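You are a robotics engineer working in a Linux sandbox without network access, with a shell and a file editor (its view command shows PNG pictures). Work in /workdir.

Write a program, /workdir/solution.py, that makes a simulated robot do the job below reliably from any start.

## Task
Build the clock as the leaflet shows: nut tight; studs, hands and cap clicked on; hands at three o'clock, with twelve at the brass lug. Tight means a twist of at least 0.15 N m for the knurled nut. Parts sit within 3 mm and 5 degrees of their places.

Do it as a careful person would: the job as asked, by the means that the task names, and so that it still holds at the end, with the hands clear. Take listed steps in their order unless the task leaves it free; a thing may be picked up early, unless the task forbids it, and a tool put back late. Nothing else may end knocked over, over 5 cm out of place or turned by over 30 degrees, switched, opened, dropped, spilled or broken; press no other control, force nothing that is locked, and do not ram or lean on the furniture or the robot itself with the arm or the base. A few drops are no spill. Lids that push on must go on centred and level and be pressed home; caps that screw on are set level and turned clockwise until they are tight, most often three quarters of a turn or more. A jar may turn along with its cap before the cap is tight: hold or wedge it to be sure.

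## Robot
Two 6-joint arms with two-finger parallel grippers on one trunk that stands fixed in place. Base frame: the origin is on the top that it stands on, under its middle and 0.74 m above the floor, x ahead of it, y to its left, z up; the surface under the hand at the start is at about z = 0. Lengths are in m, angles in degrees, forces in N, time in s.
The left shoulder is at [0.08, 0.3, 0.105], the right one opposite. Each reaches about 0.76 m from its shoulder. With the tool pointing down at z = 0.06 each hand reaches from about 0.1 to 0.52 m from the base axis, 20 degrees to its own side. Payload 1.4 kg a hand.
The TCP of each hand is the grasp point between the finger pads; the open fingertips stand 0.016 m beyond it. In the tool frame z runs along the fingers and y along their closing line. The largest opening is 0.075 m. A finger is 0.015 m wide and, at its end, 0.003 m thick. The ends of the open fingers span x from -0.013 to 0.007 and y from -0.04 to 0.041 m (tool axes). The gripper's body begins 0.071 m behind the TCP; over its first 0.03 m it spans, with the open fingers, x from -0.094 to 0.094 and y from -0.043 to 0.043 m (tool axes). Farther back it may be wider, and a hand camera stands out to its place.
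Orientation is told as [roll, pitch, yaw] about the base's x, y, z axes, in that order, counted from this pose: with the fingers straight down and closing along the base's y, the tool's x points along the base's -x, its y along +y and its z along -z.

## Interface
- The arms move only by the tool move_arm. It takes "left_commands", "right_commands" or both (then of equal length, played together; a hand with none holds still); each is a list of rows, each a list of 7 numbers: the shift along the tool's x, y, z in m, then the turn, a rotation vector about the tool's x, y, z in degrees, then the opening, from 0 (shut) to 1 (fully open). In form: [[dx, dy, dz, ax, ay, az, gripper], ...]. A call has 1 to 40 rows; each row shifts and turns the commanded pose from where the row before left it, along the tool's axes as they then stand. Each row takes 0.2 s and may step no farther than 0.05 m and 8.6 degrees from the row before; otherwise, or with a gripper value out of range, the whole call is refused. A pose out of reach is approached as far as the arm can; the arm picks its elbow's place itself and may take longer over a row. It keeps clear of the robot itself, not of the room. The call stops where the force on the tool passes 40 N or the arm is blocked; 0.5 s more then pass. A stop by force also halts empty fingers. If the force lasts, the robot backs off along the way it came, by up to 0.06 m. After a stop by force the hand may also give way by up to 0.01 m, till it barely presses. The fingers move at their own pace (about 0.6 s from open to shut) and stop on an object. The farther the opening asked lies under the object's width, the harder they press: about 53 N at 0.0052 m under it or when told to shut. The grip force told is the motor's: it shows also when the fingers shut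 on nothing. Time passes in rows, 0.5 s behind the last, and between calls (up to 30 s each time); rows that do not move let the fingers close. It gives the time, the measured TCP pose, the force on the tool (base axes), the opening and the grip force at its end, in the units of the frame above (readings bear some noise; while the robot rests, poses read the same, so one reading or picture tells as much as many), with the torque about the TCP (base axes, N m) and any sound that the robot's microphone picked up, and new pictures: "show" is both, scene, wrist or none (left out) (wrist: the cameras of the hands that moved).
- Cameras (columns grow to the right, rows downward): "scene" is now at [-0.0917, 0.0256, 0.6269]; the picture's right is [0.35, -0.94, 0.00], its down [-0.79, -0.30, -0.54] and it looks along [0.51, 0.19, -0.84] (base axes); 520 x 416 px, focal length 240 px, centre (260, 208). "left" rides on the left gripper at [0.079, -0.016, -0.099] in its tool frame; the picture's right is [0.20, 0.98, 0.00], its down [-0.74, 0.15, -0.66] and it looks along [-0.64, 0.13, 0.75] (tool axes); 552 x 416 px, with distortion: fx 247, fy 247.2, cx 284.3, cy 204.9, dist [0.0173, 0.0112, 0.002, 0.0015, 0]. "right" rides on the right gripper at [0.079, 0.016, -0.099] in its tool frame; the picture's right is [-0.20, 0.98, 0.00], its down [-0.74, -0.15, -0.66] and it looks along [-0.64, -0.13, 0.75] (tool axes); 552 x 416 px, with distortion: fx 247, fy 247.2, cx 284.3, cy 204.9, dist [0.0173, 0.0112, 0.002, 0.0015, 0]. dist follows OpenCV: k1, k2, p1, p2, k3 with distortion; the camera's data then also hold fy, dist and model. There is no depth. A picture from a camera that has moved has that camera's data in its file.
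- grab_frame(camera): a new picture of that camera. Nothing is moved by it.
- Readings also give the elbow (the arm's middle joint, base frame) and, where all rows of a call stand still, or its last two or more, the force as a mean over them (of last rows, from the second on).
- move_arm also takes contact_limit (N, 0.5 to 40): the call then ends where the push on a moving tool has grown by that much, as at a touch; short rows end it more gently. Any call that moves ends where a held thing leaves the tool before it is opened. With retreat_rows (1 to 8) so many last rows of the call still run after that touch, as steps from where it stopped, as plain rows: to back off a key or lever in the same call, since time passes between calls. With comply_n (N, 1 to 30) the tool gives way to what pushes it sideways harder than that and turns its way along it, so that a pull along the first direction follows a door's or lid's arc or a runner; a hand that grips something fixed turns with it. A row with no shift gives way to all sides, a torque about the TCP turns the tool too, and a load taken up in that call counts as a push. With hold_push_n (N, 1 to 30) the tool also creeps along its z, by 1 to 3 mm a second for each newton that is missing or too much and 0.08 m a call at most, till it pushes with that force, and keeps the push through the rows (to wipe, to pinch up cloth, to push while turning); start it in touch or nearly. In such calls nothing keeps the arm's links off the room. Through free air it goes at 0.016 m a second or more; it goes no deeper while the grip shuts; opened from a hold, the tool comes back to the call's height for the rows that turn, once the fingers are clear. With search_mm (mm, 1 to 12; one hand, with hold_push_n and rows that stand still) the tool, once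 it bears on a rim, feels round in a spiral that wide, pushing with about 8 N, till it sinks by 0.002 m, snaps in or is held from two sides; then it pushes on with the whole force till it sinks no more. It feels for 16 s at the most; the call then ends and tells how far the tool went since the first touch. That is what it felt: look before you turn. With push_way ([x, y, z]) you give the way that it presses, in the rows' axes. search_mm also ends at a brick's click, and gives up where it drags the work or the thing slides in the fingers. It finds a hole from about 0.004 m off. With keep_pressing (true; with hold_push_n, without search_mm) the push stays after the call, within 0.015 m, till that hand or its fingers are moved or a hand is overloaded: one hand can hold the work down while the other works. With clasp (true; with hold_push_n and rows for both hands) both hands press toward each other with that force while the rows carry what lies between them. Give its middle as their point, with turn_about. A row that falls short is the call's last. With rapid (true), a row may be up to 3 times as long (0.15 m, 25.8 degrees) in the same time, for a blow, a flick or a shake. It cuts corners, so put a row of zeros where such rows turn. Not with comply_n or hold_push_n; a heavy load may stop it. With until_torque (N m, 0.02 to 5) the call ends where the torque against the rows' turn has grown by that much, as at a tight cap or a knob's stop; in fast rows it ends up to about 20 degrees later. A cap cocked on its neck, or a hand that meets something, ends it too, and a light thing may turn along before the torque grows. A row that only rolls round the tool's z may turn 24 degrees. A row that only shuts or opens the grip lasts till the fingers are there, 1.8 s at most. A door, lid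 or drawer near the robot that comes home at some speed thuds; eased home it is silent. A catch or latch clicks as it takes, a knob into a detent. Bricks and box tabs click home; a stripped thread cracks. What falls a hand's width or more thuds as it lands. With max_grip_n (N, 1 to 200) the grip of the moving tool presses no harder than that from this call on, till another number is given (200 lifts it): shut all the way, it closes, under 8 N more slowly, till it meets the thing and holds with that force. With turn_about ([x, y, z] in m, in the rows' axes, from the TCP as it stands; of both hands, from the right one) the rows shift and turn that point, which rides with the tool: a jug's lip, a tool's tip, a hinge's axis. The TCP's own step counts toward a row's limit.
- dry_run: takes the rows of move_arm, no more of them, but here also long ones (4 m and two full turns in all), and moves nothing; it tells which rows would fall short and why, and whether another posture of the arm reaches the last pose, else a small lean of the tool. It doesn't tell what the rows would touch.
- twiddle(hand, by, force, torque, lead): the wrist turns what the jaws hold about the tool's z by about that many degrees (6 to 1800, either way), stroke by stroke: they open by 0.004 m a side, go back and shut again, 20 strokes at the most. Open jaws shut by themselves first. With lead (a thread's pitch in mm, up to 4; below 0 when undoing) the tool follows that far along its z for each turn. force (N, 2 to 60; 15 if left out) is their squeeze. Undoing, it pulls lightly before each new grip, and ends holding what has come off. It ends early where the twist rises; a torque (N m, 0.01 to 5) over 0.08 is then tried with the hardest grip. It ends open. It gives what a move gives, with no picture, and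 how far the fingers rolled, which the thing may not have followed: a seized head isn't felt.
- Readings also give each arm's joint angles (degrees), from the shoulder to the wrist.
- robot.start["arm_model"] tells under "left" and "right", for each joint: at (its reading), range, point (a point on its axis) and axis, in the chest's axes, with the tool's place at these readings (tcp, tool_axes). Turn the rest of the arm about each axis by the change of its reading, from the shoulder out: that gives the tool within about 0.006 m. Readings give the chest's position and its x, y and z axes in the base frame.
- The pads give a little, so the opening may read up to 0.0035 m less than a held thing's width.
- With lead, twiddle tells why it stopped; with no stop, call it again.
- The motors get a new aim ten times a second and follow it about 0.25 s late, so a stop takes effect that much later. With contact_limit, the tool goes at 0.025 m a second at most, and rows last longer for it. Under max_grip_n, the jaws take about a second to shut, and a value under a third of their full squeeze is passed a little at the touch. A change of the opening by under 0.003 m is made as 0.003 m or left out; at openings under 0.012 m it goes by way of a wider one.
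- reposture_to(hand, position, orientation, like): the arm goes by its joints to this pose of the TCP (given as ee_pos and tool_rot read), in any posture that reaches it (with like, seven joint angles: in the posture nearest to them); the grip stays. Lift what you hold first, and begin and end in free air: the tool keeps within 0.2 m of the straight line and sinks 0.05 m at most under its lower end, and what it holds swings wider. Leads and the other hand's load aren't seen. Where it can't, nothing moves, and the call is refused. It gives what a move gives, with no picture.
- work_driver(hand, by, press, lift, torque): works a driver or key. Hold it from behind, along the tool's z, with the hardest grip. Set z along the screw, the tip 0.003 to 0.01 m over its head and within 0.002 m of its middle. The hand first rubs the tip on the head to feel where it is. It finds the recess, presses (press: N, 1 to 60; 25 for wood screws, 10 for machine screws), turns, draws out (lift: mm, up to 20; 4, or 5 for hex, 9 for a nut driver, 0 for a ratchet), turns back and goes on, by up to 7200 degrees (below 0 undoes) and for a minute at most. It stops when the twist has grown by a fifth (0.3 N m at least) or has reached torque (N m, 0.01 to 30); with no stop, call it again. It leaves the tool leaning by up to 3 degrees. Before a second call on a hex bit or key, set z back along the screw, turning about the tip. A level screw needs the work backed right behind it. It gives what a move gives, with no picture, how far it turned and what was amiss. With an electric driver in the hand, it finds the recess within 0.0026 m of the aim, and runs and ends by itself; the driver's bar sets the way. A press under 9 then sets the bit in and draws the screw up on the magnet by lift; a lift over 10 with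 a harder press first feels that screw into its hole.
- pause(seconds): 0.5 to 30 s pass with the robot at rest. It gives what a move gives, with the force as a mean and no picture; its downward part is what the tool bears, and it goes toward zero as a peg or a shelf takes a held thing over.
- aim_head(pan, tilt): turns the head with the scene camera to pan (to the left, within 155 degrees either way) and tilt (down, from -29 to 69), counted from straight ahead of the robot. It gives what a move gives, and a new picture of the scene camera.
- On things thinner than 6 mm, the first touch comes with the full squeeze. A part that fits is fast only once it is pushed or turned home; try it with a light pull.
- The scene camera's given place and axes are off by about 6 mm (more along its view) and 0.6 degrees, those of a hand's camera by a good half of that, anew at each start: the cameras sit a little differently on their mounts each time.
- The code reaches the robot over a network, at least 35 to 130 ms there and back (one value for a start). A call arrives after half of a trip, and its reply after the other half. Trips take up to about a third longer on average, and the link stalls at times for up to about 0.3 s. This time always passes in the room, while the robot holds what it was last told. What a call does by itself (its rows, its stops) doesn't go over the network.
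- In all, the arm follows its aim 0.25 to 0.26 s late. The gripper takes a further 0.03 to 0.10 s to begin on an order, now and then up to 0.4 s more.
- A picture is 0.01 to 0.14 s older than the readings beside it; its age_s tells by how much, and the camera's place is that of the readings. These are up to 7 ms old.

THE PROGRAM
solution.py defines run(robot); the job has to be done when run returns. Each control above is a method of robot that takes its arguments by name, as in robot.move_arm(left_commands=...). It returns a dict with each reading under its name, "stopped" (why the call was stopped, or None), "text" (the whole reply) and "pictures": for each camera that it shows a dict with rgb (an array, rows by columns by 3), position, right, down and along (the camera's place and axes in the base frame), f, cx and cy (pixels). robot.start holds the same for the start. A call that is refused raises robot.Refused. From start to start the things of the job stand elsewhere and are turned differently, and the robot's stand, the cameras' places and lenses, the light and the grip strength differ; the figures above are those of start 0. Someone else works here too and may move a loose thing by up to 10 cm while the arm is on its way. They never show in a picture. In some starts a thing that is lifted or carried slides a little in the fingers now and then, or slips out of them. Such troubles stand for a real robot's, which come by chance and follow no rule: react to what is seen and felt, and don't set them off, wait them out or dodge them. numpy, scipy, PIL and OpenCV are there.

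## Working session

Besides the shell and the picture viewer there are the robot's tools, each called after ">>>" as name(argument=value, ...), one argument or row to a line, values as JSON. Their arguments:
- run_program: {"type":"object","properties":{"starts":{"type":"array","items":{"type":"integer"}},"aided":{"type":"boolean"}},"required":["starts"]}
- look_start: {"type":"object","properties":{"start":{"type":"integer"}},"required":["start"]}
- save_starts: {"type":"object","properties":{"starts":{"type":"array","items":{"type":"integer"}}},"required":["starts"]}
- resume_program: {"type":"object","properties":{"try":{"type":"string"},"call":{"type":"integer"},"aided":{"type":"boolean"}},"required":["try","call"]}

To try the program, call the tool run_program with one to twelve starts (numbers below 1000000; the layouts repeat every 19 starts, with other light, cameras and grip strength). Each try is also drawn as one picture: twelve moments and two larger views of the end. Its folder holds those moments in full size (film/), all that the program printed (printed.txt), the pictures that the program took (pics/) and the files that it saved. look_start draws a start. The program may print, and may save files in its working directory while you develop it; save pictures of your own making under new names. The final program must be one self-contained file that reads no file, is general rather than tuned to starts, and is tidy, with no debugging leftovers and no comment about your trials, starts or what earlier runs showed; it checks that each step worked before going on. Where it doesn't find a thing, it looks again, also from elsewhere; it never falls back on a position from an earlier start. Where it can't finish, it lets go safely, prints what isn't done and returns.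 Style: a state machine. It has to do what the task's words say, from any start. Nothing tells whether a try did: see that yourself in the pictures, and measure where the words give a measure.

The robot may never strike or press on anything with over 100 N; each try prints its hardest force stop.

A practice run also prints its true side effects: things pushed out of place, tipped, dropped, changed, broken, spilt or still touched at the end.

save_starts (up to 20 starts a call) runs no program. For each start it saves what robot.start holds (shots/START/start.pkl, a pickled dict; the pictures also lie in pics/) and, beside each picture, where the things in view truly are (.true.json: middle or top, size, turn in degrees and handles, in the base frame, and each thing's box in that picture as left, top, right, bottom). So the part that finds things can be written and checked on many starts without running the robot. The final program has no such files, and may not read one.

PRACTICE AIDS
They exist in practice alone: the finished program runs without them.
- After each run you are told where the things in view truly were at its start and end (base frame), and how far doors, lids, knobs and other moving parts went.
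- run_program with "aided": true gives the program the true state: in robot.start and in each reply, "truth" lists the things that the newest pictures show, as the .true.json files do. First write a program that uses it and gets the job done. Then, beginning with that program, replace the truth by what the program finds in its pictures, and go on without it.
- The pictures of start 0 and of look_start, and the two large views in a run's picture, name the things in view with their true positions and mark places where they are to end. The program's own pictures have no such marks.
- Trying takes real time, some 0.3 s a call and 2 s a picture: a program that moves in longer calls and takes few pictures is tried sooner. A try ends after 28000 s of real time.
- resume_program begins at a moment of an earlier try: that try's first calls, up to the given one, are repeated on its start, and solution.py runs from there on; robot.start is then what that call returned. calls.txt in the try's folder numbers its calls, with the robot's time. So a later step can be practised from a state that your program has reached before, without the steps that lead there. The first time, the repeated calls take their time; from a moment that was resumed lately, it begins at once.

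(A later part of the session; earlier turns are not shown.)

```bash
mkdir -p /workdir/dev && cd /workdir && cat > dev/base.py <<'EOF'
import numpy as np, cv2, pickle, time
from scipy.spatial.transform import Rotation as Rot
R0 = np.diag([-1., 1., -1.])
def rpy2R(rpy): return Rot.from_euler('xyz', rpy, degrees=True).as_matrix() @ R0
def R2rpy(R): return Rot.from_matrix(R @ R0.T).as_euler('xyz', degrees=True)
class Arm:
    def __init__(s, robot, side):
        s.r = robot; s.side = side; s.last = robot.start
        s.p, s.R = s.read(); s.g = 1.0
    def read(s):
        return np.array(s.last[s.side+'_ee_pos']), rpy2R(s.last[s.side+'_tool_rot'])
    def rows(s, p, R, g=None, step=0.04, astep=8.0):
        g = s.g if g is None else g
        rv = Rot.from_matrix(s.R.T @ R).as_rotvec()
        n = max(1, int(np.ceil(np.linalg.norm(p - s.p)/step)), int(np.ceil(np.degrees(np.linalg.norm(rv))/astep)))
        rows = []; Rc = s.R.copy(); d = (p - s.p)/n; dR = Rot.from_rotvec(rv/n).as_matrix()
        for i in range(n):
            rows.append([*(Rc.T @ d), *np.degrees(rv/n), g]); Rc = Rc @ dR
        s.p, s.R, s.g = np.array(p, float), R, g
        return [[float(v) for v in r] for r in rows]
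    def go(s, p, R, g=None, still=1, step=0.04, **kw):
        rows = s.rows(np.array(p, float), R, g, step) + [[0,0,0,0,0,0,s.g]]*still
        while rows:
            s.last = s.r.move_arm(**{s.side+'_commands': rows[:40]}, **kw); rows = rows[40:]
        pm, Rm = s.read()
        print(s.side, 't', s.last['time_s'], 'cmd', np.round(s.p,4), np.round(R2rpy(s.R),1), 'err', np.round((pm-s.p)*1000,1), np.round(np.degrees(Rot.from_matrix(Rm@s.R.T).as_rotvec()),1), 'F', s.last[s.side+'_force'], s.last['stopped'], s.last[s.side+'_joint angles'])
        return s.last
EOF
cat dev/base.py > solution.py; cat >> solution.py <<'EOF'
def run(robot):
    T = {t['name']: t for t in robot.start['truth']} if isinstance(robot.start['truth'], list) else None
    print(robot.start['truth'])
    print([m for m in dir(robot)])
    L = Arm(robot, 'left'); Rr = Arm(robot, 'right')
    r = L.go([0.36,0.3,0.22], rpy2R([0,0,0]))
    print(r['text'])
    for y in (0.28,0.17,0.06):
        for z,x in ((0.24,0.50),(0.16,0.47)):
            r=L.go([x,y,z], rpy2R([0,-25,-10]), show='wrist')
    print(r['text'])
    L.go([0.36,0.3,0.22], rpy2R([0,0,0]))
    # parts from above
    L.go([0.30,0.36,0.15], rpy2R([0,30,0]), show='wrist')
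    L.go([0.30,0.36,0.09], rpy2R([0,30,0]), show='wrist')
    L.go([0.30,0.36,0.07], rpy2R([0,0,0]), show='wrist')
    L.go([0.35,0.16,0.12], rpy2R([0,30,0]), show='wrist')
    L.go([0.35,0.16,0.08], rpy2R([0,30,0]), show='wrist')
    L.go([0.35,0.16,0.08], rpy2R([0,0,0]), show='wrist')
    L.go([0.31,0.15,0.08], rpy2R([0,0,0]), show='wrist')
    L.go([0.36,0.35,0.22], rpy2R([0,0,0]))
    Rr.go([0.43,-0.03,0.1], rpy2R([0,30,0]), show='wrist')
    Rr.go([0.42,-0.02,0.08], rpy2R([0,0,0]), show='wrist')
    Rr.go([0.26,-0.10,0.1], rpy2R([0,30,0]), show='wrist')
    Rr.go([0.26,-0.10,0.07], rpy2R([0,0,25]), show='wrist')
    Rr.go([0.26,-0.05,0.05], rpy2R([0,0,25]), show='wrist')
    Rr.go([0.29,-0.11,0.05], rpy2R([0,0,25]), show='wrist')
    Rr.go([0.22,-0.12,0.05], rpy2R([0,0,25]), show='wrist')
    Rr.go([0.17,-0.12,0.055], rpy2R([0,0,25]), show='both')
    Rr.go([0.3,-0.3,0.15], rpy2R([0,0,0]), show='both')
EOF
```

```text
(no output)
```

>>> run_program(
  starts=[0],
  aided=true,
)

```text
start 0: the program ran to its end; ended at 37 s after 25 calls; force stops 1, the hardest at 44 N; side effects: none; picture: runs/003_start0/film.png
truly, at the start (base frame, m): clock movement middle [0.394, -0.02, 0.027], turned 31.0 degrees; poured clock face middle [0.239, 0.381, 0.034], turned -89.0 degrees; washer middle [0.23, -0.026, 0.018], turned -65.0 degrees; knurled nut middle [0.255, -0.08, 0.019], turned -65.0 degrees; hour stud middle [0.119, -0.072, 0.022], turned -65.0 degrees; hour stud middle [0.137, -0.111, 0.022], turned -65.0 degrees; hour stud middle [0.156, -0.151, 0.022], turned -65.0 degrees; hour stud middle [0.175, -0.191, 0.022], turned -65.0 degrees; hour hand middle [0.197, -0.049, 0.019], turned -65.0 degrees; minute hand middle [0.196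, -0.141, 0.019], turned 25.0 degrees; clock case middle [0.307, 0.15, 0.021], turned -90.0 degrees; clock leaflet middle [0.614, 0.157, 0.133], turned -88.0 degrees; long frame rail middle [0.282, 0.505, 0.011], turned 0.0 degrees; peg board middle [0.202, -0.105, 0.01], turned -65.0 degrees; short frame rail middle [0.282, 0.554, 0.011], turned 0.0 degrees; long frame rail middle [0.282, 0.603, 0.011], turned 0.0 degrees
truly, at the end (base frame, m): clock movement middle [0.394, -0.02, 0.027], turned 31.0 degrees; poured clock face middle [0.239, 0.381, 0.034], turned -89.0 degrees; washer middle [0.23, -0.026, 0.018], turned -65.0 degrees; knurled nut middle [0.255, -0.08, 0.019], turned -65.0 degrees; hour stud middle [0.119, -0.072, 0.022], turned -65.0 degrees; hour stud middle [0.137, -0.111, 0.022], turned -65.0 degrees; hour stud middle [0.156, -0.151, 0.022], turned -65.0 degrees; hour stud middle [0.175, -0.191, 0.022], turned -65.0 degrees; hour hand middle [0.197, -0.049, 0.019], turned -65.0 degrees; minute hand middle [0.196, -0.141, 0.019], turned 25.0 degrees; centre cap middle [0.281, -0.135, 0.021], turned -65.0 degrees; long frame rail middle [0.282, 0.505, 0.011], turned 0.0 degrees; short frame rail middle [0.282, 0.554, 0.011], turned 0.0 degrees; peg board middle [0.202, -0.105, 0.01], turned -65.0 degrees; clock case middle [0.307, 0.15, 0.021], turned -90.0 degrees; long frame rail middle [0.282, 0.603, 0.011], turned 0.0 degrees
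16 0.12] [ 0. 30.  0.] err [ 47.4   9.6 -29.7] [ -0.4 -20.9   0.1] F [-1.5, 0.8, -1.3] None [17.6, 39.0, 0.0, 62.3, 87.2, 86.9, 17.4]
left t 18.9 cmd [0.35 0.16 0.08] [ 0. 30.  0.] err [ 61.4   8.1 -26.9] [ -0.2 -20.7   0.2] F [-3.8, 0.7, -1.3] None [17.3, 43.3, 0.0, 63.6, 81.9, 87.0, 17.2]
left t 20.6 cmd [0.35 0.16 0.08] [0. 0. 0.] err [ 61.8   9.1 -28.2] [ -0.3 -20.5  -0.1] F [1.7, 0.1, 0.5] None [21.2, 15.7, 0.0, 103.3, 41.6, 97.0, 19.9]
left t 21.8 cmd [0.31 0.15 0.08] [0. 0. 0.] err [ 64.4   8.9 -43.4] [ -0.3 -20.4  -0.2] F [1.7, -0.4, 1.1] None [25.2, 10.6, 0.0, 113.2, 37.5, 98.2, 23.7]
left t 24.0 cmd [0.36 0.35 0.22] [0. 0. 0.] err [  9.4   9.1 -36.2] [ -0.1 -20.7   0.1] F [-1.2, -1.0, -0.4] None [-11.5, 1.3, 0.0, 89.8, 68.6, 85.9, -10.7]
right t 25.1 cmd [ 0.43 -0.03  0.1 ] [ 0. 30.  0.] err [ -19.6 -220.8   12.5] [  0.9 -25.6   0.7] F [-0.8, -0.4, -1.0] None [6.8, 33.1, 0.0, 65.5, 85.7, 88.9, 5.9]
right t 26.7 cmd [ 0.42 -0.02  0.08] [0. 0. 0.] err [ -17.6 -220.2   12.2] [  0.4 -23.4   0.8] F [1.4, -0.2, 0.7] None [10.5, 5.1, 0.0, 107.2, 44.6, 93.6, 9.0]
right t 28.5 cmd [ 0.26 -0.1   0.1 ] [ 0. 30.  0.] err [ -11.  -220.9  -53.6] [  0.4 -23.7   0.4] F [0.3, 0.8, 0.0] None [-4.8, 0.8, 0.0, 123.5, 62.0, 90.3, -5.3]
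right t 30.4 cmd [ 0.26 -0.1   0.07] [ 0.  0. 25.] err [  -1.5 -220.3  -42.2] [  0.6 -23.3   0.5] F [-3.7, -0.2, 12.4] None [-1.1, -27.2, 0.0, 148.3, 35.6, 89.0, -26.4]
right t 31.6 cmd [ 0.26 -0.05  0.05] [ 0.  0. 25.] err [  -4.2 -265.1  -15. ] [-10.6 -21.8   2.8] F [0.2, -0.1, 1.6] stopped in row 3 (right hand): the force on the tool passed its limit at 44 N (the readings are from after the stop); the commanded pose is now the measured one [11.5, -24.9, 0.0, 146.5, 38.4, 103.9, -18.9]
right t 32.8 cmd [ 0.29 -0.11  0.05] [ 0.  0. 25.] err [  -7.2 -255.7    0. ] [ -8.7 -22.2   2. ] F [-0.8, -0.3, -0.3] None [-6.2, -20.8, 0.0, 140.6, 37.0, 95.6, -34.4]
right t 34.0 cmd [ 0.22 -0.12  0.05] [ 0.  0. 25.] err [  15.4 -258.4  -14.4] [ -8.3 -25.6   2. ] F [0.6, 1.6, 6.3] None [-14.2, -36.2, 0.0, 152.3, 37.1, 91.2, -41.5]
right t 35.3 cmd [ 0.17  -0.12   0.055] [ 0.  0. 25.] err [  45.5 -266.5  -17.2] [ -9.  -33.6   2.4] F [5.4, 3.3, 5.5] None [-23.6, -52.1, 0.0, 158.8, 38.9, 84.5, -49.4]
right t 36.6 cmd [ 0.3  -0.3   0.15] [0. 0. 0.] err [-112.6  -92.4 -104.9] [ -2.9 -20.   21.8] F [-0.8, 1.6, -0.7] stopped in row 4 (right hand): the arm was blocked; the commanded pose is now the measured one [-35.9, -36.4, 0.0, 147.2, 53.2, 77.7, -56.2]
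```

```bash
cd /workdir; cat runs/003_start0/printed.txt | cut -c1-900; cat runs/003_start0/calls.txt | cut -c1-400; ls runs/003_start0/ runs/003_start0/pics
```

```text
[{'name': 'clock movement', 'centre': [0.394, -0.02, 0.027], 'size': [0.056, 0.064, 0.053], 'yaw': 31.0, 'tilt': 0, 'foot_top_z': [0.0, 0.053]}, {'name': 'poured clock face', 'centre': [0.239, 0.381, 0.034], 'size': [0.17, 0.17, 0.008], 'yaw': -89.0, 'tilt': 0, 'foot_top_z': [0.03, 0.038]}, {'name': 'washer', 'centre': [0.23, -0.026, 0.018], 'size': [0.028, 0.028, 0.003], 'yaw': -65.0, 'tilt': 0, 'foot_top_z': [0.016, 0.019]}, {'name': 'knurled nut', 'centre': [0.255, -0.08, 0.019], 'size': [0.024, 0.024, 0.006], 'yaw': -65.0, 'tilt': 0, 'foot_top_z': [0.016, 0.022]}, {'name': 'hour stud', 'centre': [0.119, -0.072, 0.022], 'size': [0.014, 0.014, 0.011], 'yaw': -65.0, 'tilt': 0, 'foot_top_z': [0.016, 0.027]}, {'name': 'hour stud', 'centre': [0.137, -0.111, 0.022], 'size': [0.014, 0.014, 0.011], 'yaw': -65.0, 'tilt': 0, 'foot_top_z': [0.016, 0.027]}, {'name': 'hour stud', 'centre': [0.156,
['Refused', '__class__', '__delattr__', '__dict__', '__dir__', '__doc__', '__eq__', '__firstlineno__', '__format__', '__ge__', '__getattr__', '__getattribute__', '__getstate__', '__gt__', '__hash__', '__init__', '__init_subclass__', '__le__', '__lt__', '__module__', '__ne__', '__new__', '__reduce__', '__reduce_ex__', '__repr__', '__setattr__', '__sizeof__', '__static_attributes__', '__str__', '__subclasshook__', '__weakref__', '_answer', '_n', 'start']
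left t 1.0 cmd [0.36 0.3  0.22] [0. 0. 0.] err [ 18.8  -2.4 -63.5] [-0.3  0.9 -0.1] F [0.1, 0.5, -0.6] None [0.3, 21.9, 0.0, 71.2, 87.7, 89.7, 0.2]
time_s: 1.0
left_ee_pos: [0.3788, 0.2976, 0.1565]
left_tool_rot: [-0.3, 0.9, -0.1]
left_force: [0.1, 0.5, -0.6]
left_ft_torque: [-0.05, 0.01, -0.01]
left_opening: 0.0749
left_finger_force: 0.0
left_joint angles: [0.3, 21.9, 0.0, 71.2, 87.7, 89.7, 0.2]
left_elbow: [0.1791, 0.2991, 0.3499]
left hand out of reach, approached as far as the arm can: row 2 (row 2: joint 4 at its end (1 is at the shoulder); short by 0.025 m and 0.0 degrees)
right_ee_pos: [0.3981, -0.2972, 0.119]
right_tool_rot: [0.3, 1.6, 0.9]
right_force: [0.5, -0.5, 0.8]
right_ft_torque: [-0.01, -0.01, 0.01]
right_opening: 0.0749
right_finger_force: 0.0
right_joint angles: [0.4, 26.4, 0.0, 73.7, 81.6, 89.7, -0.5]
right_elbow: [0.1971, -0.2991, 0.3418]
left joints allow a turn about the tool's z of: [120.0, -120.0]
chest position: [-0.0001, -0.0002, 0.1049]
chest axes: [[1.0, 0.0, 0.0], [0.0, 1.0, 0.0], [0.0, 0.0, 1.0]]
head pan, tilt: [20.6, 57.3]
left t 2.6 cmd [0.5  0.28 0.24] [  0. -25. -10.] err [ 18.5  -2.3 -62.3] [-0.2  0.6  0.2] F [-2.4, 0.3, -0.2] None [2.2, 33.2, 0.0, 49.9, 72.7, 86.6, -6.8]
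left t 4.0 cmd [0.47 0.28 0.16] [  0. -25. -10.] err [ 18.9  -3.1 -62.8] [-0.1  0.8  0.1] F [0.9, 0.2, 0.8] None [2.5, 22.3, 0.0, 84.8, 48.9, 86.6, -6.7]
left t 5.7 cmd [0.5  0.17 0.24] [  0. -25. -10.] err [ 18.7  -3.  -60.4] [-0.6  0.5 -0.3] F [-5.5, 1.0, -3.3] None [16.3, 40.2, 0.0, 37.8, 77.5, 91.9, 5.8]
left t 7.1 cmd [0.47 0.17 0.16] [  0. -25. -10.] err [ 19.8  -2.5 -63.7] [-0.1  0.8 -0.2] F [1.7, -0.4, -0.5] None [17.5, 27.0, 0.0, 78.3, 50.7, 92.7, 6.8]
left t 8.5 cmd [0.5  0.06 0.24] [  0. -25. -10.] err [ 11.9  20.5 -76.7] [-0.4  0.3 -0.3] F [-0.7, 0.5, -0.1] None [26.7, 53.6, 0.0, 16.9, 85.5, 96.4, 15.1]
left t 10.0 cmd [0.47 0.06 0.16] [  0. -25. -10.] err [ 11.9  22.7 -81.9] [-0.1  0.9 -0.3] F [1.6, -0.6, -0.7] None [28.2, 33.8, 0.0, 71.9, 51.2, 97.0, 16.5]
time_s: 10.0
left_ee_pos: [0.4819, 0.0827, 0.0781]
left_tool_rot: [-0.3, -24.1, -10.2]
left_force: [1.6, -0.6, -0.7]
left_ft_torque: [0.02, 0.02, -0.01]
left_opening: 0.0749
left_finger_force: 0.0
left_joint angles: [28.2, 33.8, 0.0, 71.9, 51.2, 97.0, 16.5]
left_elbow: [0.2069, 0.221, 0.324]
right_ee_pos: [0.3981, -0.2973, 0.119]
right_tool_rot: [0.3, 1.6, 0.9]
right_force: [0.4, 0.8, 0.2]
right_ft_torque: [0.02, -0.03, 0.0]
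right_opening: 0.0749
right_finger_force: 0.2
right_joint angles: [0.4, 26.4, 0.0, 73.7, 81.6, 89.7, -0.5]
right_elbow: [0.1971, -0.2991, 0.3418]
left joints allow a turn about the tool's z of: [140.0, -100.0]
chest position: [-0.0001, -0.0002, 0.1049]
chest axes: [[1.0, 0.0, 0.0], [0.0, 1.0, 0.0], [0.0, 0.0, 1.0]]
head pan, tilt: [20.6, 57.3]
left t 12.2 cmd [0.36 0.3  0.22] [0. 0. 0.] err [ 11.8  21.9 -75.7] [-0.1  0.5  0. ] F [0.3, -0.9, 0.0] None [-3.6, 19.5, 0.0, 77.4, 83.6, 89.9, -3.5]
left t 13.2 cmd [0.3  0.36 0.15] [ 0. 30.  0.] err [ 46.  -14.5 -36.6] [ -0.1 -17.5   0.1] F [0.8, -0.1, 0.1] None [-7.2, 25.0, 0.0, 80.0, 87.4, 91.4, -7.0]
left t 14.4 cmd [0.3  0.36 0.09] [ 0. 30.  0.] err [ 64.4 -13.  -33.6] [ -0.2 -17.3   0.1] F [0.4, 0.4, 0.3] None [-7.0, 30.9, 0.0, 84.4, 77.3, 91.3, -6.9]
left t 16.1 cmd [0.3  0.36 0.07] [0. 0. 0.] err [ 69.9 -15.1 -35.5] [  0.1 -16.9   0. ] F [-0.8, 0.2, -1.3] None [-8.3, 6.5, 0.0, 118.1, 38.6, 87.7, -8.0]
left t 17.9 cmd [0.35 0.16 0.12] [ 0. 30.  0.] err [ 47.4   9.6 -29.7] [ -0.4 -20.9   0.1] F [-1.5, 0.8, -1.3] None [17.6, 39.0, 0.0, 62.3, 87.2, 86.9, 17.4]
left t 18.9 cmd [0.35 0.16 0.08] [ 0. 30.  0.] err [ 61.4   8.1 -26.9] [ -0.2 -20.7   0.2] F [-3.8, 0.7, -1.3] None [17.3, 43.3, 0.0, 63.6, 81.9, 87.0, 17.2]
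left t 20.6 cmd [0.35 0.16 0.08] [0. 0. 0.] err [ 61.8   9.1 -28.2] [ -0.3 -20.5  -0.1] F [1.7, 0.1, 0.5] None [21.2, 15.7, 0.0, 103.3, 41.6, 97.0, 19.9]
left t 21.8 cmd [0.31 0.15 0.08] [0. 0. 0.] err [ 64.4   8.9 -43.4] [ -0.3 -20.4  -0.2] F [1.7, -0.4, 1.1] None [25.2, 10.6, 0.0, 113.2, 37.5, 98.2, 23.7]
left t 24.0 cmd [0.36 0.35 0.22] [0. 0. 0.] err [  9.4   9.1 -36.2] [ -0.1 -20.7   0.1] F [-1.2, -1.0, -0.4] None [-11.5, 1.3, 0.0, 89.8, 68.6, 85.9, -10.7]
right t 25.1 cmd [ 0.43 -0.03  0.1 ] [ 0. 30.  0.] err [ -19.6 -220.8   12.5] [  0.9 -25.6   0.7] F [-0.8, -0.4, -1.0] None [6.8, 33.1, 0.0, 65.5, 85.7, 88.9, 5.9]
right t 26.7 cmd [ 0.42 -0.02  0.08] [0. 0. 0.] err [ -17.6 -220.2   12.2] [  0.4 -23.4   0.8] F [1.4, -0.2, 0.7] None [10.5, 5.1, 0.0, 107.2, 44.6, 93.6, 9.0]
right t 28.5 cmd [ 0.26 -0.1   0.1 ] [ 0. 30.  0.] err [ -11.  -220.9  -53.6] [  0.4 -23.7   0.4] F [0.3, 0.8, 0.0] None [-4.8, 0.8, 0.0, 123.5, 62.0, 90.3, -5.3]
right t 30.4 cmd [ 0.26 -0.1   0.07] [ 0.  0. 25.] err [  -1.5 -220.3  -42.2] [  0.6 -23.3   0.5] F [-3.7, -0.2, 12.4] None [-1.1, -27.2, 0.0, 148.3, 35.6, 89.0, -26.4]
right t 31.6 cmd [ 0.26 -0.05  0.05] [ 0.  0. 25.] err [  -4.2 -265.1  -15. ] [-10.6 -21.8   2.8] F [0.2, -0.1, 1.6] stopped in row 3 (right hand): the force on the tool passed its limit at 44 N (the readings are from after the stop); the commanded pose is now the measured one [11.5, -24.9, 0.0, 146.5, 38.4, 103.9, -18.9]
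right t 32.8 cmd [ 0.29 -0.11  0.05] [ 0.  0. 25.] err [  -7.2 -255.7    0. ] [ -8.7 -22.2   2. ] F [-0.8, -0.3, -0.3] None [-6.2, -20.8, 0.0, 140.6, 37.0, 95.6, -34.4]
right t 34.0 cmd [ 0.22 -0.12  0.05] [ 0.  0. 25.] err [  15.4 -258.4  -14.4] [ -8.3 -25.6   2. ] F [0.6, 1.6, 6.3] None [-14.2, -36.2, 0.0, 152.3, 37.1, 91.2, -41.5]
right t 35.3 cmd [ 0.17  -0.12   0.055] [ 0.  0. 25.] err [  45.5 -266.5  -17.2] [ -9.  -33.6   2.4] F [5.4, 3.3, 5.5] None [-23.6, -52.1, 0.0, 158.8, 38.9, 84.5, -49.4]
right t 36.6 cmd [ 0.3  -0.3   0.15] [0. 0. 0.] err [-112.6  -92.4 -104.9] [ -2.9 -20.   21.8] F [-0.8, 1.6, -0.7] stopped in row 4 (right hand): the arm was blocked; the commanded pose is now the measured one [-35.9, -36.4, 0.0, 147.2, 53.2, 77.7, -56.2]
1 1.0 s move_arm
2 2.6 s move_arm
3 4.0 s move_arm
4 5.7 s move_arm
5 7.1 s move_arm
6 8.5 s move_arm
7 10.0 s move_arm
8 12.2 s move_arm
9 13.2 s move_arm
10 14.4 s move_arm
11 16.1 s move_arm
12 17.9 s move_arm
13 18.9 s move_arm
14 20.6 s move_arm
15 21.8 s move_arm
16 24.0 s move_arm
17 25.1 s move_arm
18 26.7 s move_arm
19 28.5 s move_arm
20 30.4 s move_arm
21 31.6 s move_arm
22 32.8 s move_arm
23 34.0 s move_arm
24 35.3 s move_arm
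25 36.6 s move_arm
runs/003_start0/:
calls.txt
film
film.png
pics
printed.txt
solution.py

runs/003_start0/pics:
000_left.json
000_left.png
000_right.json
000_right.png
000_scene.json
000_scene.png
002_left.json
002_left.png
003_left.json
003_left.png
004_left.json
004_left.png
006_left.json
006_left.png
007_left.json
007_left.png
008_left.json
008_left.png
011_left.json
011_left.png
012_left.json
012_left.png
013_left.json
013_left.png
014_left.json
014_left.png
016_left.json
016_left.png
017_left.json
017_left.png
018_left.json
018_left.png
021_right.json
021_right.png
022_right.json
022_right.png
023_right.json
023_right.png
024_right.json
024_right.png
026_right.json
026_right.png
027_right.json
027_right.png
028_right.json
028_right.png
029_right.json
029_right.png
029_scene.json
029_scene.png
030_right.json
030_right.png
030_scene.json
030_scene.png
```

View /workdir/runs/003_start0/film.png

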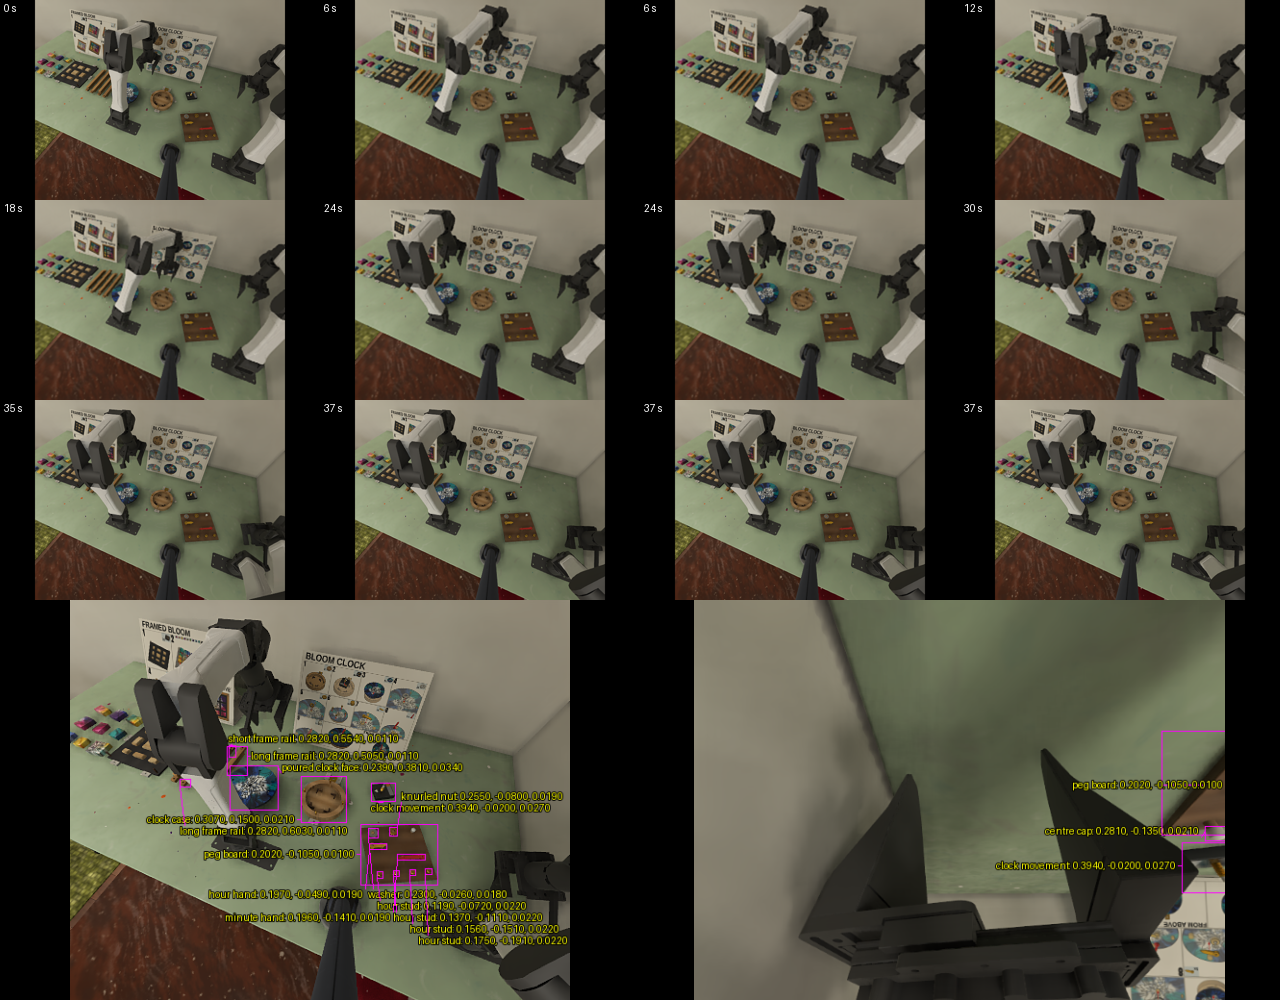

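```bash
cd /workdir; cat > dev/mont.py <<'EOF'
import sys,cv2,numpy as np
def mont(files,out,cols=2,scale=1.5,rot=True,crop=None):
    ims=[]
    for f in files:
        im=cv2.imread(f)
        if crop: im=im[crop[1]:crop[3],crop[0]:crop[2]]
        if rot and 'scene' not in f: im=im[::-1,::-1].copy()
        im=cv2.resize(im,None,fx=scale,fy=scale,interpolation=cv2.INTER_CUBIC)
        cv2.putText(im,f.split('/')[-1],(5,15),0,0.5,(0,255,255),1)
        ims.append(im)
    h=max(i.shape[0] for i in ims); w=max(i.shape[1] for i in ims)
    ims=[cv2.copyMakeBorder(i,0,h-i.shape[0],0,w-i.shape[1],0) for i in ims]
    while len(ims)%cols: ims.append(np.zeros_like(ims[0]))
    cv2.imwrite(out,np.vstack([np.hstack(ims[i:i+cols]) for i in range(0,len(ims),cols)]))
if __name__=='__main__':
    import argparse
    a=argparse.ArgumentParser(); a.add_argument('out'); a.add_argument('files',nargs='+'); a.add_argument('-c',type=int,default=2); a.add_argument('-s',type=float,default=1.5); a.add_argument('-n',action='store_true'); a.add_argument('--crop',type=int,nargs=4)
    a=a.parse_args(); mont(a.files,a.out,a.c,a.s,not a.n,a.crop)
EOF
P=runs/003_start0/pics; python3 dev/mont.py pics/a.png $P/00{2,3,4,6,7,8}_left.png -s 1.5;  python3 dev/mont.py pics/b.png $P/01{1,2,3,4,6,7}_left.png -s 1.5
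```

```text
(no output)
```

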